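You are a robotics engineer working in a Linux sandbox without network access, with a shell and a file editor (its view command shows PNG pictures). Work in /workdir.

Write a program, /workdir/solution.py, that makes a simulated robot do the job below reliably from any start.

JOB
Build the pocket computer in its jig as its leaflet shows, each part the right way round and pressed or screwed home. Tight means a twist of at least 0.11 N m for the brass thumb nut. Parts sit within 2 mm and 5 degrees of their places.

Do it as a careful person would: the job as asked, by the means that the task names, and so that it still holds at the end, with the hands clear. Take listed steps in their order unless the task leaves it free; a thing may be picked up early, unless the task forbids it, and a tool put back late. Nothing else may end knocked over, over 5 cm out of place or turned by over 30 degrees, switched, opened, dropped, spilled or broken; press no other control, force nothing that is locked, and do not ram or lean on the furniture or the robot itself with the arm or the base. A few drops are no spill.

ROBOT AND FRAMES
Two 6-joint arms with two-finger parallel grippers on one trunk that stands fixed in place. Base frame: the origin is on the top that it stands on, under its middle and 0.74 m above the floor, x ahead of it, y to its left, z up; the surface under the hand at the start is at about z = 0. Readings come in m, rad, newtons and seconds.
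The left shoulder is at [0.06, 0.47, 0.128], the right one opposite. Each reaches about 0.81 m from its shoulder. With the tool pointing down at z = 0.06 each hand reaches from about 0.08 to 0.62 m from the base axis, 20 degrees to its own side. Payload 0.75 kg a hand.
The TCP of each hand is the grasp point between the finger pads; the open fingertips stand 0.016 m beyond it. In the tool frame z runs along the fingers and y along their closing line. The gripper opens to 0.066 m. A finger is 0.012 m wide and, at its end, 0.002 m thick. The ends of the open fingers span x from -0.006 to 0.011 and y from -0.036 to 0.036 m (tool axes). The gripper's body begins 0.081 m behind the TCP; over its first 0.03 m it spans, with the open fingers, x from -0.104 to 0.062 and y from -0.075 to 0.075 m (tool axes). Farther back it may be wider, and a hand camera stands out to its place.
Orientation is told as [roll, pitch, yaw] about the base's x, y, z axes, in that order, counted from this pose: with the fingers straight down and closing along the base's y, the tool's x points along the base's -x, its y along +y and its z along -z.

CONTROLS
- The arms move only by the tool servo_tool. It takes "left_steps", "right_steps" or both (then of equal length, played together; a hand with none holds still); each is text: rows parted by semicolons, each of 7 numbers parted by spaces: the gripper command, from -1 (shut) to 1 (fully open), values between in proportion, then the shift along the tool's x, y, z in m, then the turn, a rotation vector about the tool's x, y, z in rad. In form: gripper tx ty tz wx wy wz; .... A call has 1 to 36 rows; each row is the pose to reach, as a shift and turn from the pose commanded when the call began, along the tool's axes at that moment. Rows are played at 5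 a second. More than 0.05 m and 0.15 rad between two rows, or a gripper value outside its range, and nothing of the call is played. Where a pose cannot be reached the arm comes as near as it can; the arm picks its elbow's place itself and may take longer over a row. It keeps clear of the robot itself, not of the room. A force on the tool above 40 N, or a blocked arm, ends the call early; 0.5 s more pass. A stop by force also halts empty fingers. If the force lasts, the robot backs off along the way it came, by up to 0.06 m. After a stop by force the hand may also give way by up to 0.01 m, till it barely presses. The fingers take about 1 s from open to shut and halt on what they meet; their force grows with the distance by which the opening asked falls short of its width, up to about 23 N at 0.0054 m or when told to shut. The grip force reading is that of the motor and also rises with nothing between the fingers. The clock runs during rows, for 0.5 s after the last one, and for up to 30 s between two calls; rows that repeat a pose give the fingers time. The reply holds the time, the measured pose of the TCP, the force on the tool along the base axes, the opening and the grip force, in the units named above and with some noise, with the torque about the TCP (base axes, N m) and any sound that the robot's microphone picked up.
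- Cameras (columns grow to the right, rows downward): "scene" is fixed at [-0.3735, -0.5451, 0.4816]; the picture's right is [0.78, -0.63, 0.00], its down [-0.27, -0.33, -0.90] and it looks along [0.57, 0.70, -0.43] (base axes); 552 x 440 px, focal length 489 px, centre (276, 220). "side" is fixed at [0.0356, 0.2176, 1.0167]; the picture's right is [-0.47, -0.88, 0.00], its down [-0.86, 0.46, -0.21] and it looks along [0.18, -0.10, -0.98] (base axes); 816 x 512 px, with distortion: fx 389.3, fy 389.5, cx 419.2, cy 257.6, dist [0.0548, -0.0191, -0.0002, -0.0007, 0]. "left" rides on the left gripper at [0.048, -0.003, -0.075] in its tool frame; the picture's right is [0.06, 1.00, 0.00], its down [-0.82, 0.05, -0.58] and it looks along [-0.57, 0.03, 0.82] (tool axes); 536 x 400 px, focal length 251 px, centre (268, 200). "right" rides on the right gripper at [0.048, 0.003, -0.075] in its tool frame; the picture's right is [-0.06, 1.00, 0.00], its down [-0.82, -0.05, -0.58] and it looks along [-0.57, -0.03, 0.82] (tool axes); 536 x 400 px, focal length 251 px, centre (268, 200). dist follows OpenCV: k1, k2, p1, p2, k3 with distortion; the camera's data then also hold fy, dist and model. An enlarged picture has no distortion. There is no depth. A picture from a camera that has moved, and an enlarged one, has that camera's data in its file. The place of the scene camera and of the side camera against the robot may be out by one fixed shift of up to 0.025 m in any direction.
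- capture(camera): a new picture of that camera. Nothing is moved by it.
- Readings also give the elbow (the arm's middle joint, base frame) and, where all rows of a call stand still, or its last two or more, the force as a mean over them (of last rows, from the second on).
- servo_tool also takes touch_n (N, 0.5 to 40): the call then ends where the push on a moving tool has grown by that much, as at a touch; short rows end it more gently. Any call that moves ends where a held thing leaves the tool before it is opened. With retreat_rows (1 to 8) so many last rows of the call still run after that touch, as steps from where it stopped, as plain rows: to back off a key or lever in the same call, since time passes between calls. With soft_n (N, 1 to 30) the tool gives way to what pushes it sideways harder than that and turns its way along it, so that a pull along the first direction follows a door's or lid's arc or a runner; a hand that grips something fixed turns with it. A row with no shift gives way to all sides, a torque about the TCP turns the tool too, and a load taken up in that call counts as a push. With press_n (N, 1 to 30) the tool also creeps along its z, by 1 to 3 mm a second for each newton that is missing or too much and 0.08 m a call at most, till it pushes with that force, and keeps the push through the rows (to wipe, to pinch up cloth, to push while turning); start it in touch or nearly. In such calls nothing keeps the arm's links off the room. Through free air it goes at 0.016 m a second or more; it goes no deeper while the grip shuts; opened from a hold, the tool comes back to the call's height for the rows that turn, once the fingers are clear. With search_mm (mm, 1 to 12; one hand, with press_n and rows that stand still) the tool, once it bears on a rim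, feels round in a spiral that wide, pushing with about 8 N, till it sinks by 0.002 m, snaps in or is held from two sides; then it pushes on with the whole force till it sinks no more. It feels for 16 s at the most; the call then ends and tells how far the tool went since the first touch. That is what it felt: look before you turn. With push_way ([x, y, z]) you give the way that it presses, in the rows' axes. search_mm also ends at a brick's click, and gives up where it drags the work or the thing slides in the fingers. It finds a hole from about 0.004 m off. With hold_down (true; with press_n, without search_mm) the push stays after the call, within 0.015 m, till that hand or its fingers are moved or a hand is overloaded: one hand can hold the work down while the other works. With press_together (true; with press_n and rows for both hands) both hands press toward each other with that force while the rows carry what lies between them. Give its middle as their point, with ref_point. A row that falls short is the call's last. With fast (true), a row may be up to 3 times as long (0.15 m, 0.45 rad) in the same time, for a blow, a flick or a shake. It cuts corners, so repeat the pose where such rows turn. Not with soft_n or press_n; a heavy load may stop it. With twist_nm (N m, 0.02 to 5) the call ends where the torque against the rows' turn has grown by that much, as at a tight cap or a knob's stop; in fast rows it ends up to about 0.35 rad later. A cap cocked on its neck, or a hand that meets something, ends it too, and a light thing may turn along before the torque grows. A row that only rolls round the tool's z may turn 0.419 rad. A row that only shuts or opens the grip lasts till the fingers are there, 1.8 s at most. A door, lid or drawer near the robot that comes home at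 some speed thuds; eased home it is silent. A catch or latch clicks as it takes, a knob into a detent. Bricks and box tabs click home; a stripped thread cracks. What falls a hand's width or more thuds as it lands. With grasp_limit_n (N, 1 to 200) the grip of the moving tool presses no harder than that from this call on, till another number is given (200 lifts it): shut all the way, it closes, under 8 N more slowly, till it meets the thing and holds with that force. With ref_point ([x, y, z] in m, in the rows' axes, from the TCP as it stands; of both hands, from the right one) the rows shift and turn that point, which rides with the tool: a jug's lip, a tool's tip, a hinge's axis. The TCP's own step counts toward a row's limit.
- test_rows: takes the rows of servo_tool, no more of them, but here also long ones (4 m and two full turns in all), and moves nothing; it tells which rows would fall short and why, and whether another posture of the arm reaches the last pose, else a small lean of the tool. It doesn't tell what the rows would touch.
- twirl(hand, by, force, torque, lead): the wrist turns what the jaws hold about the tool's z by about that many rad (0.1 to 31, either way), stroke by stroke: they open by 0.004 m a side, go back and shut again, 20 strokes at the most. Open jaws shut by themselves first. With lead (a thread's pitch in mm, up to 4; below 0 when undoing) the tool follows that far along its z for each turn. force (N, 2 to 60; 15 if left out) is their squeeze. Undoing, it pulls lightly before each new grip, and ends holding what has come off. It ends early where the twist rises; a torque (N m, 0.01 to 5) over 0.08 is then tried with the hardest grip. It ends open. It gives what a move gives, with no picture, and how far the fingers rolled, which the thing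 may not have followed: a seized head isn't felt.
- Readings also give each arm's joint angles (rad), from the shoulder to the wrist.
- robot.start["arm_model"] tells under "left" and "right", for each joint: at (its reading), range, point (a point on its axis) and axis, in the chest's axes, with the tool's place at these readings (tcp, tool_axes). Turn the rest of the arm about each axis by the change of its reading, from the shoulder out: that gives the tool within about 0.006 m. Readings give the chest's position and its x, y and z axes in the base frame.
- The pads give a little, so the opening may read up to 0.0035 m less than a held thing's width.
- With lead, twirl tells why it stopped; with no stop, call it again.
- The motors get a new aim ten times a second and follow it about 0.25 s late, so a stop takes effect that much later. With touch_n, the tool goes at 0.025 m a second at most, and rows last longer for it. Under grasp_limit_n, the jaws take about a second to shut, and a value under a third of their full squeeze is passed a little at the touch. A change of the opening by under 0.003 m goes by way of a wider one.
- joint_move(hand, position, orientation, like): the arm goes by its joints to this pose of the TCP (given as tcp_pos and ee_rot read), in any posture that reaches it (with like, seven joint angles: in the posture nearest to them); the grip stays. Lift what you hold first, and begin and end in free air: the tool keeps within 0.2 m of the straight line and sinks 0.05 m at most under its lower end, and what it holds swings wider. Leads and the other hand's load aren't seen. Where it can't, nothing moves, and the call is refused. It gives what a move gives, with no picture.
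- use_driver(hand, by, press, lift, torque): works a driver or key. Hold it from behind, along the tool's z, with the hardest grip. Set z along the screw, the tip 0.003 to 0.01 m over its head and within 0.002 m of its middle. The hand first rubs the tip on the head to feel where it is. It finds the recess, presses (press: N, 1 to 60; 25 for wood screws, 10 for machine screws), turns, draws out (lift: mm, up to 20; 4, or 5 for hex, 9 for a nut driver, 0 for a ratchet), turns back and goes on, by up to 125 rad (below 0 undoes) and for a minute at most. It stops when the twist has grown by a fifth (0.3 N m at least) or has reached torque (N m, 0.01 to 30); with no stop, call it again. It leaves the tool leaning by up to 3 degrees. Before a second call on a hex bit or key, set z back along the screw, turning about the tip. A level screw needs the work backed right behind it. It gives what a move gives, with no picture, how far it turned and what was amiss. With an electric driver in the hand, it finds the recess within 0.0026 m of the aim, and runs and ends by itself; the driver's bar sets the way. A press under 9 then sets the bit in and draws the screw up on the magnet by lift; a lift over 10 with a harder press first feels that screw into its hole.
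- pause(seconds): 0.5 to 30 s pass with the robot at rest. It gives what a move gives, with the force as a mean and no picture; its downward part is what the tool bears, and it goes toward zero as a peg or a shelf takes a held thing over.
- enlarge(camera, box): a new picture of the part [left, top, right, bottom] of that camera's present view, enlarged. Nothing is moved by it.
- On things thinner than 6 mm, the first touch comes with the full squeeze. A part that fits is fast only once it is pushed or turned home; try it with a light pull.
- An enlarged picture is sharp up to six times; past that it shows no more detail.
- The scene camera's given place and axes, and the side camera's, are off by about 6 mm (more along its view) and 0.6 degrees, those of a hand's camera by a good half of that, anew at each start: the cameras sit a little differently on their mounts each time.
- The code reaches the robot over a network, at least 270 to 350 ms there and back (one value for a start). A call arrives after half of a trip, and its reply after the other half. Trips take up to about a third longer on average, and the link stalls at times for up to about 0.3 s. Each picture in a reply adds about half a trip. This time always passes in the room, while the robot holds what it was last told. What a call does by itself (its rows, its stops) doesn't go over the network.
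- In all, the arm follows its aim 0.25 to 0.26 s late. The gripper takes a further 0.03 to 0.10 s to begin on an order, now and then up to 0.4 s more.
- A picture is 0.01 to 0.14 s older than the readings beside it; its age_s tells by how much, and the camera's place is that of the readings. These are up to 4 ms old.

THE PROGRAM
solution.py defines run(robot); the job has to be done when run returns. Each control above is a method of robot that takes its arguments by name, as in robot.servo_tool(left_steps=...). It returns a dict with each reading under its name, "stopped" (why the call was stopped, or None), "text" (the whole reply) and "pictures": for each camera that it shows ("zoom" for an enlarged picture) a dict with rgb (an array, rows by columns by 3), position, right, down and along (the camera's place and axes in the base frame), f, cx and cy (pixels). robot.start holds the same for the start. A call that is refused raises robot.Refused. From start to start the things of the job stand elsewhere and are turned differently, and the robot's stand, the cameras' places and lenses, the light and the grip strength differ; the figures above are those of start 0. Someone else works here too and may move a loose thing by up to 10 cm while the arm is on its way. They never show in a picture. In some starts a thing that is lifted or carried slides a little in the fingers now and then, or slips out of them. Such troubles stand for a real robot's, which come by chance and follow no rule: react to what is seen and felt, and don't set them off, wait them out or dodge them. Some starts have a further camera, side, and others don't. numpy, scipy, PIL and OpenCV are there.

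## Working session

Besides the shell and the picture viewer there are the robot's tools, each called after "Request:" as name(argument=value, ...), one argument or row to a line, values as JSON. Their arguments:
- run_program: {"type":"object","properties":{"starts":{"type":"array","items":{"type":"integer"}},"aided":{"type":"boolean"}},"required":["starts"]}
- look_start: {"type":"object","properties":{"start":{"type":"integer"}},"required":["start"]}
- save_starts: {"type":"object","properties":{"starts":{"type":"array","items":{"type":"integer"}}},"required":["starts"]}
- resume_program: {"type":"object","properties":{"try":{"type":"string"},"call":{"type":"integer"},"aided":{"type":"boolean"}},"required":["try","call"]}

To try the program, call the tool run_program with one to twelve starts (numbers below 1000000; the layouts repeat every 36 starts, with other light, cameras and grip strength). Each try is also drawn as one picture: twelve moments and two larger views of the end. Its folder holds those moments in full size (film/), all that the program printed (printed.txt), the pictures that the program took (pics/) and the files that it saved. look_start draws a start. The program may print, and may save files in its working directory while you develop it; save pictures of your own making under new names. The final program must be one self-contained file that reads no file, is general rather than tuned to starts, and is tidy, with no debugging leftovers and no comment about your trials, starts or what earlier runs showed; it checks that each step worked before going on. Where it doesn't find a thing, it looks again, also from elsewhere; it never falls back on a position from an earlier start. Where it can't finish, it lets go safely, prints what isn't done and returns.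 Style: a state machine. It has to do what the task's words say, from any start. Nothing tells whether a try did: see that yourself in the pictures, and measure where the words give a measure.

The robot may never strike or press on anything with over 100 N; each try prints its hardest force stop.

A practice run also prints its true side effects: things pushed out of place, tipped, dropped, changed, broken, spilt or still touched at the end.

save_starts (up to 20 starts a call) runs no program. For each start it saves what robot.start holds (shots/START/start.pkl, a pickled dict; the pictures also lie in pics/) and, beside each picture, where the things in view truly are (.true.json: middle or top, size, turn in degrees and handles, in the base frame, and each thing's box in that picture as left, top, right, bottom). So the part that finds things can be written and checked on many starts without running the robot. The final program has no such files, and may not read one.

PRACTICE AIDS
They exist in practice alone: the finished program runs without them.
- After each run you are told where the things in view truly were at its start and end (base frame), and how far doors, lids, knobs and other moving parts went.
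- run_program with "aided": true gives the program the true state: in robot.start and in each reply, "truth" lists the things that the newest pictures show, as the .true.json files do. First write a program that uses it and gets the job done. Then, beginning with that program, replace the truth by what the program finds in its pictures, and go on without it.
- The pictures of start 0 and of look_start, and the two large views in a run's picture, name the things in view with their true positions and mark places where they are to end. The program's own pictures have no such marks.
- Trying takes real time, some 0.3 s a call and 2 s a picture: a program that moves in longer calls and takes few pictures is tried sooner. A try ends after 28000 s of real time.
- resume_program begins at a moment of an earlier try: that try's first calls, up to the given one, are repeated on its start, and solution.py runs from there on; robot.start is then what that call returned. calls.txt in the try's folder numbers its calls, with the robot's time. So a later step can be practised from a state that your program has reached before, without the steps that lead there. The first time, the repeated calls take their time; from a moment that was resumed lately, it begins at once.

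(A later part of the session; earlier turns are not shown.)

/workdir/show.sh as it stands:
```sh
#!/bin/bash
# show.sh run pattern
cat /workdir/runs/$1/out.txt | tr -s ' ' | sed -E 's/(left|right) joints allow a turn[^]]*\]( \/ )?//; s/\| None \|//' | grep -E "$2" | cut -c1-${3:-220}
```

Request:
run_program(
  starts=[5040,5044,5046,5050,5053,5057,5061,5062,5065,5068,5072,5075],
)

```text
start 5040: the program ran to its end; ended at 1540 s after 866 calls; force stops 0; side effects: none; picture: runs/035_start5040/film.png
truly, at the start (base frame, m): main board middle [0.314, -0.174, 0.005], turned -98.0 degrees; round speaker middle [0.109, -0.263, 0.006], turned 160.0 degrees; middle frame middle [0.062, 0.25, 0.012], turned -134.0 degrees; processor module middle [0.396, -0.195, 0.004], turned -115.0 degrees; copper heat sink middle [0.122, 0.003, 0.005], turned -98.0 degrees; lithium cell middle [0.375, 0.19, 0.013], turned -90.0 degrees; lithium cell middle [0.426, 0.141, 0.009], turned 124.0 degrees; brass thumb nut middle [0.224, -0.006, 0.006], turned 151.0 degrees; brass thumb nut middle [0.275, -0.011, 0.006], turned -44.0 degrees; screen unit middle [0.392, 0.336, 0.006], turned -105.0 degrees; keyboard unit middle [0.381, -0.019, 0.006], turned 123.0 degrees; back shell middle [0.245, 0.15, 0.023], turned -90.0 degrees; pocket computer leaflet middle [0.572, 0.049, 0.133], turned -92.0 degrees; yellow banana plug middle [0.241, -0.308, 0.006], turned -1.0 degrees; black banana plug middle [0.305, -0.333, 0.006], turned -1.0 degrees; red banana plug middle [0.175, -0.288, 0.006], turned -1.0 degrees
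truly, at the end (base frame, m): main board middle [0.276, 0.15, 0.018], turned -90.0 degrees; middle frame middle [0.245, 0.151, 0.02], turned -90.0 degrees; processor module middle [0.273, 0.178, 0.019], turned -90.0 degrees; copper heat sink middle [0.273, 0.178, 0.026], turned -180.0 degrees; lithium cell middle [0.212, 0.178, 0.02], turned -90.0 degrees; brass thumb nut middle [0.245, 0.102, 0.037], turned 36.0 degrees; brass thumb nut middle [0.245, 0.212, 0.037], turned 138.0 degrees; screen unit middle [0.281, 0.151, 0.034], turned -90.0 degrees; keyboard unit middle [0.209, 0.151, 0.034], turned -90.0 degrees; black banana plug middle [0.305, -0.333, 0.006], turned -1.0 degrees; yellow banana plug middle [0.241, -0.308, 0.006], turned -1.0 degrees; green banana plug middle [0.274, -0.478, 0.006], turned -1.0 degrees; red banana plug middle [0.175, -0.288, 0.006], turned -1.0 degrees; blue banana plug middle [0.208, -0.488, 0.006], turned -1.0 degrees; back shell middle [0.245, 0.15, 0.023], turned -90.0 degrees; wiring chart middle [0.591, -0.55, 0.133], turned -90.0 degrees
All parts are built in.

start 5044: the program ran to its end; ended at 1442 s after 807 calls; force stops 0; side effects: none; picture: runs/035_start5044/film.png
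truly, at the start (base frame, m): main board middle [0.115, -0.19, 0.005], turned -13.0 degrees; round speaker middle [0.175, -0.114, 0.006], turned -158.0 degrees; middle frame middle [0.168, 0.192, 0.012], turned -81.0 degrees; processor module middle [0.163, -0.341, 0.004], turned -159.0 degrees; copper heat sink middle [0.437, -0.221, 0.005], turned -58.0 degrees; lithium cell middle [0.52, 0.256, 0.009], turned 30.0 degrees; lithium cell middle [0.439, 0.051, 0.009], turned -74.0 degrees; brass thumb nut middle [0.267, -0.138, 0.006], turned 3.0 degrees; brass thumb nut middle [0.347, -0.053, 0.006], turned -33.0 degrees; screen unit middle [0.376, 0.225, 0.006], turned -82.0 degrees; keyboard unit middle [0.366, -0.193, 0.006], turned -93.0 degrees; back shell middle [0.245, 0.0, 0.023], turned -90.0 degrees; pocket computer leaflet middle [0.574, 0.002, 0.133], turned -89.0 degrees; yellow banana plug middle [0.241, -0.458, 0.006], turned -1.0 degrees; black banana plug middle [0.305, -0.483, 0.006], turned -1.0 degrees; red banana plug middle [0.175, -0.438, 0.006], turned -1.0 degrees
truly, at the end (base frame, m): main board middle [0.275, 0.0, 0.018], turned -90.0 degrees; round speaker middle [0.271, -0.03, 0.021], turned 110.0 degrees; middle frame middle [0.245, 0.0, 0.02], turned -90.0 degrees; processor module middle [0.272, 0.028, 0.019], turned -90.0 degrees; copper heat sink middle [0.272, 0.028, 0.026], turned 90.0 degrees; lithium cell middle [0.212, -0.028, 0.02], turned -90.0 degrees; lithium cell middle [0.212, 0.028, 0.02], turned -90.0 degrees; brass thumb nut middle [0.245, -0.048, 0.037], turned -170.0 degrees; brass thumb nut middle [0.245, 0.062, 0.037], turned 19.0 degrees; screen unit middle [0.281, -0.001, 0.034], turned -90.0 degrees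; keyboard unit middle [0.209, 0.0, 0.034], turned -90.0 degrees; yellow banana plug middle [0.241, -0.458, 0.006], turned -1.0 degrees; red banana plug middle [0.175, -0.438, 0.006], turned -1.0 degrees; black banana plug middle [0.305, -0.483, 0.006], turned -1.0 degrees; scorched board middle [0.25, 0.605, 0.008], turned -97.0 degrees; green banana plug middle [0.274, -0.628, 0.006], turned -1.0 degrees
All parts are built in.

start 5046: the program ran to its end; ended at 1359 s after 735 calls; force stops 0; side effects: none; picture: runs/035_start5046/film.png
truly, at the start (base frame, m): main board middle [0.122, -0.099, 0.005], turned -74.0 degrees; round speaker middle [0.384, -0.144, 0.006], turned 110.0 degrees; middle frame middle [0.167, 0.277, 0.012], turned -119.0 degrees; processor module middle [0.018, -0.124, 0.004], turned 77.0 degrees; copper heat sink middle [0.214, -0.207, 0.005], turned 112.0 degrees; lithium cell middle [0.292, 0.196, 0.009], turned -102.0 degrees; lithium cell middle [0.374, 0.06, 0.014], turned 112.0 degrees; brass thumb nut middle [0.348, -0.352, 0.006], turned -89.0 degrees; brass thumb nut middle [0.054, -0.181, 0.006], turned 16.0 degrees; screen unit middle [0.381, 0.269, 0.006], turned -102.0 degrees; keyboard unit middle [0.407, -0.276, 0.006], turned -4.0 degrees; back shell middle [0.245, 0.0, 0.023], turned -90.0 degrees; pocket computer leaflet middle [0.552, 0.036, 0.133], turned -90.0 degrees; black banana plug middle [0.305, -0.483, 0.006], turned -1.0 degrees; yellow banana plug middle [0.241, -0.458, 0.006], turned -1.0 degrees; red banana plug middle [0.175, -0.438, 0.006], turned -1.0 degrees
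truly, at the end (base frame, m): main board middle [0.275, 0.0, 0.018], turned -90.0 degrees; round speaker middle [0.272, -0.029, 0.021], turned 19.0 degrees; middle frame middle [0.244, 0.0, 0.02], turned -90.0 degrees; processor module middle [0.271, 0.028, 0.019], turned -90.0 degrees; copper heat sink middle [0.271, 0.028, 0.026], turned 0.0 degrees; lithium cell middle [0.212, 0.028, 0.021], turned -90.0 degrees; lithium cell middle [0.212, -0.028, 0.021], turned -90.0 degrees; brass thumb nut middle [0.245, 0.062, 0.037], turned 154.0 degrees; brass thumb nut middle [0.245, -0.048, 0.037], turned -151.0 degrees; screen unit middle [0.28, 0.0, 0.034], turned -90.0 degrees; keyboard unit middle [0.208, 0.0, 0.034], turned -90.0 degrees; yellow banana plug middle [0.241, -0.458, 0.006], turned -1.0 degrees; red banana plug middle [0.175, -0.438, 0.006], turned -1.0 degrees; black banana plug middle [0.305, -0.483, 0.006], turned -1.0 degrees; scorched board middle [0.25, 0.605, 0.008], turned -97.0 degrees; green banana plug middle [0.274, -0.628, 0.006], turned -1.0 degrees
All parts are built in.

start 5050: the program ran to its end; ended at 1442 s after 808 calls; force stops 0; side effects: none; picture: runs/035_start5050/film.png
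truly, at the start (base frame, m): main board middle [0.263, -0.191, 0.005], turned 169.0 degrees; round speaker middle [0.11, -0.222, 0.006], turned 12.0 degrees; middle frame middle [0.195, 0.252, 0.012], turned 61.0 degrees; processor module middle [0.212, -0.36, 0.004], turned -173.0 degrees; copper heat sink middle [0.308, -0.398, 0.005], turned -5.0 degrees; lithium cell middle [0.395, 0.085, 0.011], turned 26.0 degrees; lithium cell middle [0.118, 0.073, 0.009], turned -20.0 degrees; brass thumb nut middle [0.304, -0.263, 0.006], turned 169.0 degrees; brass thumb nut middle [0.234, -0.402, 0.006], turned -105.0 degrees; screen unit middle [0.5, 0.257, 0.006], turned -92.0 degrees; keyboard unit middle [0.406, -0.225, 0.006], turned -77.0 degrees; scorched board middle [0.25, 0.605, 0.008], turned -97.0 degrees; dock leaflet middle [0.448, 0.745, 0.133], turned -90.0 degrees; yellow banana plug middle [0.241, -0.458, 0.006], turned -1.0 degrees; red banana plug middle [0.175, -0.438, 0.006], turned -1.0 degrees; black banana plug middle [0.305, -0.483, 0.006], turned -1.0 degrees
truly, at the end (base frame, m): main board middle [0.275, 0.001, 0.018], turned -90.0 degrees; round speaker middle [0.272, -0.029, 0.021], turned -78.0 degrees; middle frame middle [0.244, 0.001, 0.02], turned -90.0 degrees; processor module middle [0.272, 0.029, 0.019], turned -91.0 degrees; copper heat sink middle [0.272, 0.029, 0.026], turned 180.0 degrees; lithium cell middle [0.212, -0.027, 0.02], turned -90.0 degrees; lithium cell middle [0.212, 0.029, 0.02], turned -90.0 degrees; brass thumb nut middle [0.245, 0.063, 0.037], turned 44.0 degrees; brass thumb nut middle [0.245, -0.047, 0.037], turned 89.0 degrees; screen unit middle [0.281, 0.001, 0.034], turned -90.0 degrees; keyboard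 unit middle [0.208, 0.001, 0.034], turned -90.0 degrees; yellow banana plug middle [0.241, -0.458, 0.006], turned -1.0 degrees; red banana plug middle [0.175, -0.438, 0.006], turned -1.0 degrees; black banana plug middle [0.305, -0.483, 0.006], turned -1.0 degrees; scorched board middle [0.25, 0.605, 0.008], turned -97.0 degrees; green banana plug middle [0.274, -0.628, 0.006], turned -1.0 degrees
All parts are built in.

start 5053: the program ran to its end; ended at 1266 s after 706 calls; force stops 0; side effects: none; picture: runs/035_start5053/film.png
truly, at the start (base frame, m): main board middle [0.208, -0.177, 0.005], turned -98.0 degrees; round speaker middle [0.11, -0.201, 0.006], turned -8.0 degrees; middle frame middle [0.198, 0.27, 0.012], turned -16.0 degrees; processor module middle [0.331, -0.349, 0.004], turned 152.0 degrees; copper heat sink middle [0.074, -0.283, 0.005], turned -37.0 degrees; lithium cell middle [0.418, -0.054, 0.009], turned -128.0 degrees; lithium cell middle [0.419, 0.326, 0.009], turned -73.0 degrees; brass thumb nut middle [0.184, -0.262, 0.006], turned 175.0 degrees; brass thumb nut middle [0.305, -0.126, 0.006], turned 33.0 degrees; screen unit middle [0.365, 0.201, 0.006], turned 102.0 degrees; keyboard unit middle [0.389, -0.22, 0.006], turned -103.0 degrees; back shell middle [0.245, 0.0, 0.023], turned -90.0 degrees; pocket computer leaflet middle [0.566, -0.006, 0.133], turned -88.0 degrees; yellow banana plug middle [0.241, -0.458, 0.006], turned -1.0 degrees; red banana plug middle [0.175, -0.438, 0.006], turned -1.0 degrees; black banana plug middle [0.305, -0.483, 0.006], turned -1.0 degrees
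truly, at the end (base frame, m): main board middle [0.275, -0.001, 0.018], turned -90.0 degrees; round speaker middle [0.272, -0.031, 0.021], turned -99.0 degrees; middle frame middle [0.245, -0.001, 0.02], turned -90.0 degrees; processor module middle [0.272, 0.027, 0.019], turned -90.0 degrees; copper heat sink middle [0.272, 0.027, 0.026], turned 180.0 degrees; lithium cell middle [0.212, 0.028, 0.02], turned -90.0 degrees; lithium cell middle [0.212, -0.028, 0.02], turned -90.0 degrees; brass thumb nut middle [0.245, 0.062, 0.037], turned 56.0 degrees; brass thumb nut middle [0.245, -0.048, 0.037], turned -88.0 degrees; screen unit middle [0.281, -0.001, 0.034], turned -90.0 degrees; keyboard unit middle [0.208, -0.001, 0.034], turned -90.0 degrees; yellow banana plug middle [0.241, -0.458, 0.006], turned -1.0 degrees; red banana plug middle [0.175, -0.438, 0.006], turned -1.0 degrees; black banana plug middle [0.305, -0.483, 0.006], turned -1.0 degrees; scorched board middle [0.25, 0.605, 0.008], turned -97.0 degrees; green banana plug middle [0.274, -0.628, 0.006], turned -1.0 degrees
All parts are built in.

start 5057: the program ran to its end; ended at 1388 s after 783 calls; force stops 0; side effects: none; picture: runs/035_start5057/film.png
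truly, at the start (base frame, m): main board middle [0.002, -0.146, 0.005], turned -59.0 degrees; round speaker middle [0.17, -0.285, 0.006], turned 16.0 degrees; middle frame middle [0.115, 0.27, 0.012], turned -134.0 degrees; processor module middle [0.112, -0.203, 0.004], turned -42.0 degrees; copper heat sink middle [0.176, -0.135, 0.005], turned 29.0 degrees; lithium cell middle [0.373, -0.05, 0.013], turned -76.0 degrees; lithium cell middle [0.289, 0.186, 0.009], turned -131.0 degrees; brass thumb nut middle [0.299, -0.363, 0.006], turned 22.0 degrees; brass thumb nut middle [0.182, -0.198, 0.006], turned 62.0 degrees; screen unit middle [0.384, 0.213, 0.006], turned -92.0 degrees; keyboard unit middle [0.381, -0.19, 0.006], turned -91.0 degrees; back shell middle [0.245, 0.0, 0.023], turned -90.0 degrees; pocket computer leaflet middle [0.562, 0.058, 0.133], turned -90.0 degrees; yellow banana plug middle [0.241, -0.458, 0.006], turned -1.0 degrees; red banana plug middle [0.175, -0.438, 0.006], turned -1.0 degrees; black banana plug middle [0.305, -0.483, 0.006], turned -1.0 degrees
truly, at the end (base frame, m): main board middle [0.275, 0.001, 0.018], turned -90.0 degrees; round speaker middle [0.272, -0.029, 0.021], turned -75.0 degrees; middle frame middle [0.244, 0.001, 0.02], turned -90.0 degrees; processor module middle [0.271, 0.029, 0.019], turned -90.0 degrees; copper heat sink middle [0.271, 0.029, 0.026], turned -90.0 degrees; lithium cell middle [0.212, -0.028, 0.021], turned -90.0 degrees; lithium cell middle [0.212, 0.028, 0.02], turned -90.0 degrees; brass thumb nut middle [0.245, 0.063, 0.037], turned -100.0 degrees; brass thumb nut middle [0.245, -0.047, 0.037], turned -54.0 degrees; screen unit middle [0.28, 0.001, 0.034], turned -90.0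 degrees; keyboard unit middle [0.208, 0.001, 0.034], turned -90.0 degrees; yellow banana plug middle [0.241, -0.458, 0.006], turned -1.0 degrees; red banana plug middle [0.175, -0.438, 0.006], turned -1.0 degrees; black banana plug middle [0.305, -0.483, 0.006], turned -1.0 degrees; scorched board middle [0.25, 0.605, 0.008], turned -97.0 degrees; green banana plug middle [0.274, -0.628, 0.006], turned -1.0 degrees
All parts are built in.

start 5061: the program ran to its end; ended at 1350 s after 729 calls; force stops 0; side effects: none; picture: runs/035_start5061/film.png
truly, at the start (base frame, m): main board middle [0.084, -0.309, 0.005], turned 160.0 degrees; round speaker middle [0.227, -0.149, 0.006], turned -162.0 degrees; middle frame middle [0.148, 0.271, 0.012], turned -40.0 degrees; processor module middle [0.537, -0.225, 0.004], turned 69.0 degrees; copper heat sink middle [0.279, 0.126, 0.005], turned -8.0 degrees; lithium cell middle [0.432, -0.066, 0.009], turned 157.0 degrees; lithium cell middle [0.122, 0.004, 0.009], turned 87.0 degrees; brass thumb nut middle [0.303, -0.115, 0.006], turned -47.0 degrees; brass thumb nut middle [0.139, -0.229, 0.006], turned -57.0 degrees; screen unit middle [0.385, 0.291, 0.006], turned -129.0 degrees; keyboard unit middle [0.371, -0.248, 0.006], turned -81.0 degrees; back shell middle [0.245, 0.0, 0.023], turned -90.0 degrees; pocket computer leaflet middle [0.578, 0.039, 0.133], turned -89.0 degrees; yellow banana plug middle [0.241, -0.458, 0.006], turned -1.0 degrees; black banana plug middle [0.305, -0.483, 0.006], turned -1.0 degrees; red banana plug middle [0.175, -0.438, 0.006], turned -1.0 degrees
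truly, at the end (base frame, m): main board middle [0.275, 0.0, 0.018], turned -90.0 degrees; round speaker middle [0.272, -0.029, 0.021], turned 107.0 degrees; middle frame middle [0.245, 0.0, 0.02], turned -90.0 degrees; processor module middle [0.272, 0.028, 0.019], turned -90.0 degrees; copper heat sink middle [0.272, 0.028, 0.026], turned 180.0 degrees; lithium cell middle [0.212, -0.028, 0.021], turned -91.0 degrees; lithium cell middle [0.212, 0.028, 0.021], turned -90.0 degrees; brass thumb nut middle [0.245, -0.048, 0.037], turned 130.0 degrees; brass thumb nut middle [0.245, 0.062, 0.037], turned 177.0 degrees; screen unit middle [0.281, 0.0, 0.034], turned -90.0 degrees; keyboard unit middle [0.209, 0.0, 0.034], turned -90.0 degrees; yellow banana plug middle [0.241, -0.458, 0.006], turned -1.0 degrees; red banana plug middle [0.175, -0.438, 0.006], turned -1.0 degrees; black banana plug middle [0.305, -0.483, 0.006], turned -1.0 degrees; scorched board middle [0.25, 0.605, 0.008], turned -97.0 degrees; green banana plug middle [0.274, -0.628, 0.006], turned -1.0 degrees
All parts are built in.

start 5062: the program ran to its end; ended at 1218 s after 688 calls; force stops 0; side effects: none; picture: runs/035_start5062/film.png
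truly, at the start (base frame, m): main board middle [0.298, -0.155, 0.005], turned 4.0 degrees; round speaker middle [0.118, -0.105, 0.006], turned 17.0 degrees; middle frame middle [0.214, 0.241, 0.012], turned 18.0 degrees; processor module middle [0.496, -0.237, 0.004], turned 136.0 degrees; copper heat sink middle [0.049, -0.102, 0.005], turned -161.0 degrees; lithium cell middle [0.234, -0.255, 0.009], turned -1.0 degrees; lithium cell middle [0.402, -0.179, 0.009], turned 99.0 degrees; brass thumb nut middle [0.101, -0.238, 0.006], turned -38.0 degrees; brass thumb nut middle [0.196, -0.145, 0.006], turned -124.0 degrees; screen unit middle [0.386, 0.203, 0.006], turned 99.0 degrees; keyboard unit middle [0.388, -0.362, 0.006], turned 6.0 degrees; back shell middle [0.245, 0.0, 0.023], turned -90.0 degrees; black banana plug middle [0.305, -0.483, 0.006], turned -1.0 degrees; red banana plug middle [0.175, -0.438, 0.006], turned -1.0 degrees; pocket computer leaflet middle [0.565, 0.081, 0.133], turned -86.0 degrees; wiring chart middle [0.591, -0.7, 0.133], turned -90.0 degrees
truly, at the end (base frame, m): main board middle [0.275, 0.0, 0.018], turned -90.0 degrees; round speaker middle [0.272, -0.03, 0.021], turned -74.0 degrees; middle frame middle [0.244, 0.0, 0.02], turned -90.0 degrees; processor module middle [0.272, 0.028, 0.019], turned -90.0 degrees; copper heat sink middle [0.272, 0.028, 0.026], turned 180.0 degrees; lithium cell middle [0.212, -0.028, 0.02], turned -90.0 degrees; lithium cell middle [0.212, 0.028, 0.02], turned -90.0 degrees; brass thumb nut middle [0.245, -0.048, 0.037], turned 149.0 degrees; brass thumb nut middle [0.245, 0.062, 0.037], turned 121.0 degrees; screen unit middle [0.28, 0.0, 0.034], turned -90.0 degrees; keyboard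 unit middle [0.208, 0.0, 0.034], turned -90.0 degrees; yellow banana plug middle [0.241, -0.458, 0.006], turned -1.0 degrees; red banana plug middle [0.175, -0.438, 0.006], turned -1.0 degrees; black banana plug middle [0.305, -0.483, 0.006], turned -1.0 degrees; scorched board middle [0.25, 0.605, 0.008], turned -97.0 degrees; green banana plug middle [0.274, -0.628, 0.006], turned -1.0 degrees
All parts are built in.

start 5065: the program ran to its end; ended at 1214 s after 674 calls; force stops 0; side effects: none; picture: runs/035_start5065/film.png
truly, at the start (base frame, m): main board middle [0.24, -0.349, 0.005], turned 32.0 degrees; round speaker middle [0.404, -0.144, 0.006], turned -46.0 degrees; middle frame middle [0.188, 0.309, 0.012], turned -156.0 degrees; processor module middle [0.327, -0.179, 0.004], turned -74.0 degrees; copper heat sink middle [0.138, -0.319, 0.005], turned 93.0 degrees; lithium cell middle [0.151, 0.143, 0.009], turned 177.0 degrees; lithium cell middle [0.266, -0.24, 0.009], turned 83.0 degrees; brass thumb nut middle [0.417, -0.101, 0.006], turned 6.0 degrees; brass thumb nut middle [0.123, -0.167, 0.006], turned 174.0 degrees; screen unit middle [0.34, 0.228, 0.006], turned 96.0 degrees; keyboard unit middle [0.375, -0.312, 0.006], turned -91.0 degrees; scorched board middle [0.25, 0.605, 0.008], turned -97.0 degrees; dock leaflet middle [0.448, 0.745, 0.133], turned -90.0 degrees; yellow banana plug middle [0.241, -0.458, 0.006], turned -1.0 degrees; black banana plug middle [0.305, -0.483, 0.006], turned -1.0 degrees; red banana plug middle [0.175, -0.438, 0.006], turned -1.0 degrees
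truly, at the end (base frame, m): main board middle [0.275, 0.0, 0.018], turned -90.0 degrees; round speaker middle [0.271, -0.03, 0.021], turned -136.0 degrees; middle frame middle [0.244, 0.0, 0.02], turned -90.0 degrees; processor module middle [0.272, 0.028, 0.019], turned -90.0 degrees; copper heat sink middle [0.272, 0.028, 0.026], turned -90.0 degrees; lithium cell middle [0.212, 0.028, 0.02], turned -90.0 degrees; lithium cell middle [0.212, -0.028, 0.021], turned -90.0 degrees; brass thumb nut middle [0.245, -0.048, 0.037], turned 56.0 degrees; brass thumb nut middle [0.245, 0.062, 0.037], turned 56.0 degrees; screen unit middle [0.281, 0.0, 0.034], turned -90.0 degrees; keyboard unit middle [0.208, 0.0, 0.034], turned -90.0 degrees; yellow banana plug middle [0.241, -0.458, 0.006], turned -1.0 degrees; red banana plug middle [0.175, -0.438, 0.006], turned -1.0 degrees; black banana plug middle [0.305, -0.483, 0.006], turned -1.0 degrees; scorched board middle [0.25, 0.605, 0.008], turned -97.0 degrees; green banana plug middle [0.274, -0.628, 0.006], turned -1.0 degrees
All parts are built in.

start 5068: the program ran to its end; ended at 1385 s after 813 calls; force stops 0; side effects: none; picture: runs/035_start5068/film.png
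truly, at the start (base frame, m): main board middle [0.191, -0.226, 0.005], turned -13.0 degrees; round speaker middle [0.227, -0.054, 0.006], turned 44.0 degrees; middle frame middle [0.037, 0.176, 0.012], turned 57.0 degrees; processor module middle [0.354, -0.257, 0.004], turned -53.0 degrees; copper heat sink middle [0.096, 0.019, 0.005], turned 117.0 degrees; lithium cell middle [0.278, 0.208, 0.011], turned -177.0 degrees; lithium cell middle [0.213, 0.367, 0.009], turned -2.0 degrees; brass thumb nut middle [0.201, -0.135, 0.006], turned -138.0 degrees; brass thumb nut middle [0.299, -0.202, 0.006], turned -154.0 degrees; screen unit middle [0.394, 0.321, 0.006], turned -99.0 degrees; keyboard unit middle [0.345, -0.088, 0.006], turned -96.0 degrees; pocket computer leaflet middle [0.578, 0.156, 0.133], turned -87.0 degrees; back shell middle [0.245, 0.1, 0.023], turned -90.0 degrees; yellow banana plug middle [0.241, -0.358, 0.006], turned -1.0 degrees; black banana plug middle [0.305, -0.383, 0.006], turned -1.0 degrees; red banana plug middle [0.175, -0.338, 0.006], turned -1.0 degrees
truly, at the end (base frame, m): main board middle [0.275, 0.1, 0.018], turned -90.0 degrees; round speaker middle [0.272, 0.07, 0.021], turned -47.0 degrees; middle frame middle [0.245, 0.1, 0.02], turned -90.0 degrees; processor module middle [0.272, 0.128, 0.019], turned -90.0 degrees; copper heat sink middle [0.272, 0.128, 0.026], turned 90.0 degrees; lithium cell middle [0.212, 0.072, 0.021], turned -90.0 degrees; lithium cell middle [0.212, 0.128, 0.02], turned -90.0 degrees; brass thumb nut middle [0.245, 0.162, 0.037], turned 80.0 degrees; brass thumb nut middle [0.245, 0.052, 0.037], turned 78.0 degrees; screen unit middle [0.281, 0.1, 0.034], turned -90.0 degrees;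 keyboard unit middle [0.208, 0.101, 0.034], turned -90.0 degrees; yellow banana plug middle [0.241, -0.358, 0.006], turned -1.0 degrees; black banana plug middle [0.305, -0.383, 0.006], turned -1.0 degrees; red banana plug middle [0.175, -0.338, 0.006], turned -1.0 degrees; green banana plug middle [0.274, -0.528, 0.006], turned -1.0 degrees; blue banana plug middle [0.208, -0.538, 0.006], turned -1.0 degrees
All parts are built in.

start 5072: the program ran to its end; ended at 520 s after 247 calls; force stops 0; side effects: none; picture: runs/035_start5072/film.png
truly, at the start (base frame, m): main board middle [0.101, -0.154, 0.005], turned -65.0 degrees; round speaker middle [0.273, -0.27, 0.006], turned 158.0 degrees; middle frame middle [0.154, 0.218, 0.012], turned -41.0 degrees; processor module middle [0.099, -0.36, 0.004], turned 122.0 degrees; copper heat sink middle [0.143, -0.035, 0.005], turned 118.0 degrees; lithium cell middle [0.462, 0.086, 0.009], turned 101.0 degrees; lithium cell middle [0.354, -0.08, 0.011], turned -171.0 degrees; brass thumb nut middle [0.216, -0.35, 0.006], turned -43.0 degrees; brass thumb nut middle [0.32, -0.222, 0.006], turned -48.0 degrees; screen unit middle [0.344, 0.205, 0.006], turned 96.0 degrees; keyboard unit middle [0.451, -0.262, 0.006], turned -136.0 degrees; back shell middle [0.245, 0.0, 0.023], turned -90.0 degrees; pocket computer leaflet middle [0.577, 0.052, 0.133], turned -92.0 degrees; yellow banana plug middle [0.241, -0.458, 0.006], turned -1.0 degrees; black banana plug middle [0.305, -0.483, 0.006], turned -1.0 degrees; red banana plug middle [0.175, -0.438, 0.006], turned -1.0 degrees
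truly, at the end (base frame, m): main board middle [0.276, 0.001, 0.018], turned -90.0 degrees; round speaker middle [0.273, -0.27, 0.006], turned 158.0 degrees; middle frame middle [0.154, 0.218, 0.012], turned -41.0 degrees; processor module middle [0.099, -0.36, 0.004], turned 122.0 degrees; copper heat sink middle [0.143, -0.035, 0.005], turned 118.0 degrees; lithium cell middle [0.462, 0.086, 0.009], turned 101.0 degrees; lithium cell middle [0.354, -0.08, 0.011], turned -171.0 degrees; brass thumb nut middle [0.216, -0.35, 0.006], turned -43.0 degrees; brass thumb nut middle [0.32, -0.222, 0.006], turned -48.0 degrees; screen unit middle [0.344, 0.205, 0.006], turned 96.0 degrees; keyboard unit middle [0.451, -0.262, 0.006], turned -136.0 degrees; red banana plug middle [0.175, -0.438, 0.006], turned -1.0 degrees; yellow banana plug middle [0.241, -0.458, 0.006], turned -1.0 degrees; black banana plug middle [0.305, -0.483, 0.006], turned -1.0 degrees; scorched board middle [0.25, 0.605, 0.008], turned -97.0 degrees; blue banana plug middle [0.208, -0.638, 0.006], turned -1.0 degrees
Not done: processor module, copper heat sink, round speaker, lithium cell, lithium cell, middle frame, brass thumb nut, brass thumb nut, screen unit, keyboard unit (the right arm fell short of a pose).

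start 5075: the program ran to its end; ended at 1395 s after 815 calls; force stops 0; side effects: none; picture: runs/035_start5075/film.png
truly, at the start (base frame, m): main board middle [-0.008, -0.27, 0.005], turned 180.0 degrees; round speaker middle [0.25, -0.401, 0.006], turned -152.0 degrees; middle frame middle [0.144, 0.291, 0.012], turned 113.0 degrees; processor module middle [0.422, 0.055, 0.004], turned -85.0 degrees; copper heat sink middle [0.217, -0.17, 0.005], turned 23.0 degrees; lithium cell middle [0.485, 0.286, 0.009], turned -12.0 degrees; lithium cell middle [0.347, -0.135, 0.009], turned 137.0 degrees; brass thumb nut middle [0.135, -0.134, 0.006], turned -43.0 degrees; brass thumb nut middle [0.121, -0.039, 0.006], turned 170.0 degrees; screen unit middle [0.357, 0.183, 0.006], turned 176.0 degrees; keyboard unit middle [0.36, -0.267, 0.006], turned 159.0 degrees; back shell middle [0.245, 0.0, 0.023], turned -90.0 degrees; pocket computer leaflet middle [0.574, -0.005, 0.133], turned -87.0 degrees; yellow banana plug middle [0.241, -0.458, 0.006], turned -1.0 degrees; black banana plug middle [0.305, -0.483, 0.006], turned -1.0 degrees; red banana plug middle [0.175, -0.438, 0.006], turned -1.0 degrees
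truly, at the end (base frame, m): main board middle [0.275, 0.0, 0.018], turned -90.0 degrees; round speaker middle [0.272, -0.03, 0.021], turned 118.0 degrees; middle frame middle [0.245, -0.001, 0.02], turned -90.0 degrees; copper heat sink middle [0.272, 0.028, 0.026], turned -90.0 degrees; lithium cell middle [0.212, 0.028, 0.02], turned -90.0 degrees; lithium cell middle [0.212, -0.028, 0.021], turned -90.0 degrees; brass thumb nut middle [0.245, 0.062, 0.037], turned -165.0 degrees; brass thumb nut middle [0.245, -0.048, 0.037], turned 24.0 degrees; screen unit middle [0.281, -0.001, 0.034], turned -90.0 degrees; keyboard unit middle [0.209, 0.0, 0.034], turned -90.0 degrees; yellow banana plug middle [0.241, -0.458, 0.006], turned -1.0 degrees; red banana plug middle [0.175, -0.438, 0.006], turned -1.0 degrees; black banana plug middle [0.305, -0.483, 0.006], turned -1.0 degrees; scorched board middle [0.25, 0.605, 0.008], turned -97.0 degrees; green banana plug middle [0.274, -0.628, 0.006], turned -1.0 degrees; blue banana plug middle [0.208, -0.638, 0.006], turned -1.0 degrees
All parts are built in.
```

```bash
cd /workdir; ls runs/035_start5072; sed -n 84,250p runs/035_start5072/calls.txt | cut -c1-150 | head -120
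```

```text
calls.txt
film
film.png
pics
printed.txt
solution.py
84 185.4 s servo_tool
85 187.7 s servo_tool
86 188.0 s capture
87 195.6 s servo_tool
88 195.9 s capture
89 202.2 s servo_tool
90 202.5 s capture
91 204.3 s servo_tool
92 205.7 s pause
93 207.1 s servo_tool
94 208.1 s servo_tool
95 209.2 s joint_move
96 210.8 s servo_tool
97 212.4 s servo_tool
98 215.3 s servo_tool
99 215.6 s capture
100 223.5 s servo_tool
101 223.8 s capture
102 229.6 s servo_tool
103 229.9 s capture
104 231.4 s servo_tool
105 232.7 s pause
106 234.1 s servo_tool
107 235.2 s servo_tool
108 236.2 s joint_move
109 237.9 s servo_tool
110 239.5 s servo_tool
111 240.6 s servo_tool
112 241.8 s servo_tool
113 242.8 s joint_move
114 246.6 s servo_tool
115 246.9 s capture
116 254.1 s servo_tool
117 254.4 s capture
118 260.4 s servo_tool
119 260.8 s capture
120 262.2 s servo_tool
121 263.5 s pause
122 264.9 s servo_tool
123 266.0 s servo_tool
124 267.0 s joint_move
125 268.6 s servo_tool
126 270.3 s servo_tool
127 273.2 s servo_tool
128 273.5 s capture
129 281.2 s servo_tool
130 281.6 s capture
131 288.5 s servo_tool
132 289.8 s pause
133 291.0 s servo_tool
134 292.1 s servo_tool
135 293.1 s joint_move
136 294.8 s servo_tool
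137 296.4 s servo_tool
138 299.7 s servo_tool
139 300.1 s capture
140 307.5 s servo_tool
141 307.8 s capture
142 313.7 s servo_tool
143 314.0 s capture
144 316.0 s servo_tool
145 317.3 s pause
146 318.8 s servo_tool
147 320.2 s servo_tool
148 321.2 s joint_move
149 323.1 s servo_tool
150 324.7 s servo_tool
151 327.4 s servo_tool
152 327.8 s capture
153 334.7 s servo_tool
154 335.0 s capture
155 341.0 s servo_tool
156 342.4 s pause
157 343.6 s servo_tool
158 344.6 s servo_tool
159 345.6 s joint_move
160 347.3 s servo_tool
161 349.0 s servo_tool
162 352.2 s servo_tool
163 352.6 s capture
164 359.7 s servo_tool
165 360.0 s capture
166 365.9 s servo_tool
167 366.2 s capture
168 367.5 s servo_tool
169 368.8 s pause
170 370.1 s servo_tool
171 371.5 s servo_tool
172 372.5 s joint_move
173 374.1 s servo_tool
174 375.8 s servo_tool
175 378.6 s servo_tool
176 379.0 s capture
177 386.1 s servo_tool
178 386.5 s capture
179 392.5 s servo_tool
180 392.8 s capture
181 394.3 s servo_tool
182 395.6 s pause
183 397.0 s servo_tool
184 398.1 s servo_tool
185 399.1 s joint_move
186 400.7 s servo_tool
187 402.4 s servo_tool
188 403.6 s servo_tool
189 404.7 s servo_tool
190 405.7 s joint_move
191 409.6 s servo_tool
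192 409.9 s capture
193 416.8 s servo_tool
194 417.1 s capture
195 423.0 s servo_tool
196 423.4 s capture
197 425.1 s servo_tool
198 426.4 s pause
199 427.7 s servo_tool
200 428.7 s servo_tool
201 429.8 s joint_move
202 431.4 s servo_tool
203 433.1 s servo_tool
```

```bash
cd /workdir; for r in 025_start32 025_start68 028_start1040; do echo == $r; ./show.sh $r '.' 170 | awk '/STATE State.PLAN processor/{f=1} /STATE State.INSERT processor/{exit} f' | grep -E "plan|SETBACK|closed|felt|take miss"; done
```

```text
== 025_start32
#139 plan right 30 9.17 True [ 97.01 -359.4 -0.94] [120. 56. 0.] 
#142 SETBACK the right arm fell short of a pose 
#152 plan right 30 10.36 True [ 96.87 -359.54 -1.97] [120. 56. 0.] 
#155 SETBACK the right arm fell short of a pose 
#168 plan right 30 10.88 True [ 96.83 -359.86 -0.88] [120. 56. 0.] 
#178 felt 0.68 3.01 
#179 take miss [-1.48 0.14 -0.72 -0.21 0.31 -0.09] 
#180 closed 51.80 
#195 plan left 0 0.00 False [124.08 53.67 0.32] [270.65 27.3 14.9 ] 
#204 take miss [-0.2 -0.03 -0.72 -1.51 -0.47 0.13] 
#205 closed 42.80 
== 025_start68
#93 plan right 30 9.98 True [ 96.4 -359.93 -0.34] [120. 56. 0.] 
#96 SETBACK the right arm fell short of a pose 
#100 SETBACK a move of the right arm was refused: it found no way there; nothing moved 
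#104 SETBACK a move of the right arm was refused: it found no way there; nothing moved 
#117 plan right 30 11.67 True [ 96.69 -360.11 -1.3 ] [120. 56. 0.] 
#120 SETBACK the right arm fell short of a pose 
#130 plan right 30 12.08 True [ 96.75 -359.21 -3.04] [120. 56. 0.] 
#133 SETBACK the right arm fell short of a pose 
#146 plan right 30 12.77 True [ 96.75 -360.03 -1.29] [120. 56. 0.] 
#149 SETBACK the right arm fell short of a pose 
#159 plan right 20 13.32 True [ 96.32 -359.58 -2.4 ] [132. 32. 0.] 
#167 felt 0.57 1.80 
#168 take miss [ 0.54 0.26 -0.16 0.2 0.21 0.04] 
#169 closed 51.80 
#184 plan left 0 0.00 False [136.45 29.86 1.41] [269.99 27.08 14.9 ] 
#193 take miss [0.86 0.04 0.12 0.05 0.05 0.23] 
#194 closed 42.70 
== 028_start1040
#139 plan right 30 9.04 True [ 97.46 -359.92 -0.19] [120. 56. 0.] 
#148 felt 0.85 3.19 
#149 take miss [-2.6 -0.1 -1.31 0.08 -0.09 0.03] 
#156 felt -0.08 3.10 
#157 take miss [-1.58 -0.07 -0.55 0.06 0.47 0.3 ] 
#158 closed 52.00 
#172 plan left 0 0.00 False [122.69 53.56 0.41] [271.15 27.11 14.9 ] 
#181 take miss [ 0.1 0.96 -0.92 -0.84 -0.35 -0.14] 
#182 closed 42.80 
```

```bash
cd /workdir; ls; ls dev; ls runs | tail -20; cmp solution.py final_035.py && echo same; wc -l dev/*.py
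```

```text
__pycache__
build.py
built.py
dev
dev_014
dev_018
dev_021
dev_027
dev_030
dev_035
ds
final_027.py
final_035.py
mont.py
ovm.py
pics
pm2.py
runs
shots
show.sh
solution.py
start0
tab.py
__pycache__
arm.py
b1.py
b2.py
b3.py
b4.py
ba.py
base.py
bench.py
d0.py
d1.py
d2.py
d3.py
d4.py
d5.py
d6.py
d7.py
d8.py
d9.py
ds.py
e1.py
e2.py
e3.py
e4.py
e5.py
e6.py
e7.py
e8.py
ed.py
finder.py
g1.py
geom.py
handling.py
harness.py
job.py
k1.py
k2.py
k3.py
kin.py
l1.py
l2.py
l3.py
l4.py
l5.py
lg.py
m1.py
m2.py
mc.py
mc2.py
mc3.py
mc4.py
models.py
n1.py
n2.py
n3.py
n4.py
n5.py
old
p1.py
p2.py
parts.py
planner.py
plot.py
pm.py
rec.py
s1.py
s2.py
s3.py
s4.py
s5.py
s6.py
seeing.py
sol_deaf.py
sol_exp2.py
sol_log.py
sol_one.py
sol_screwexp.py
solids.py
t1.py
t2.py
t3.py
t4.py
tools.py
tr.py
vision.py
z1.py
z10.py
z2.py
z3.py
z4.py
z5.py
z6.py
z7.py
z8.py
z9.py
030_start4032
030_start4037
030_start4043
030_start4050
031_start0
032_start0
033_start4032
034_start1029
035_start5040
035_start5044
035_start5046
035_start5050
035_start5053
035_start5057
035_start5061
035_start5062
035_start5065
035_start5068
035_start5072
035_start5075
same
   282 dev/arm.py
    25 dev/b1.py
    19 dev/b2.py
    23 dev/b3.py
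    21 dev/b4.py
    33 dev/ba.py
    23 dev/base.py
   215 dev/bench.py
    19 dev/d0.py
     7 dev/d1.py
    34 dev/d2.py
    21 dev/d3.py
     5 dev/d4.py
    16 dev/d5.py
    36 dev/d6.py
    18 dev/d7.py
    11 dev/d8.py
    15 dev/d9.py
    26 dev/ds.py
    12 dev/e1.py
    10 dev/e2.py
    10 dev/e3.py
    22 dev/e4.py
    10 dev/e5.py
     8 dev/e6.py
    36 dev/e7.py
    11 dev/e8.py
     8 dev/ed.py
   120 dev/finder.py
    11 dev/g1.py
    75 dev/geom.py
   489 dev/handling.py
    74 dev/harness.py
   207 dev/job.py
    35 dev/k1.py
    27 dev/k2.py
     8 dev/k3.py
    25 dev/kin.py
     8 dev/l1.py
    14 dev/l2.py
    20 dev/l3.py
    14 dev/l4.py
    14 dev/l5.py
     7 dev/lg.py
    27 dev/m1.py
    20 dev/m2.py
    24 dev/mc.py
     6 dev/mc2.py
    24 dev/mc3.py
    19 dev/mc4.py
   126 dev/models.py
     7 dev/n1.py
    38 dev/n2.py
     4 dev/n3.py
    17 dev/n4.py
    24 dev/n5.py
    10 dev/p1.py
    12 dev/p2.py
   105 dev/parts.py
   179 dev/planner.py
    19 dev/plot.py
    36 dev/pm.py
    39 dev/rec.py
    18 dev/s1.py
    18 dev/s2.py
     6 dev/s3.py
    14 dev/s4.py
    14 dev/s5.py
     7 dev/s6.py
   174 dev/seeing.py
    22 dev/sol_deaf.py
    32 dev/sol_exp2.py
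    14 dev/sol_log.py
    15 dev/sol_one.py
    40 dev/sol_screwexp.py
   118 dev/solids.py
    13 dev/t1.py
    19 dev/t2.py
    22 dev/t3.py
    10 dev/t4.py
    63 dev/tools.py
     7 dev/tr.py
   173 dev/vision.py
    23 dev/z1.py
    17 dev/z10.py
    14 dev/z2.py
    15 dev/z3.py
    25 dev/z4.py
    48 dev/z5.py
    11 dev/z6.py
    44 dev/z7.py
    10 dev/z8.py
    18 dev/z9.py
  3884 total
```

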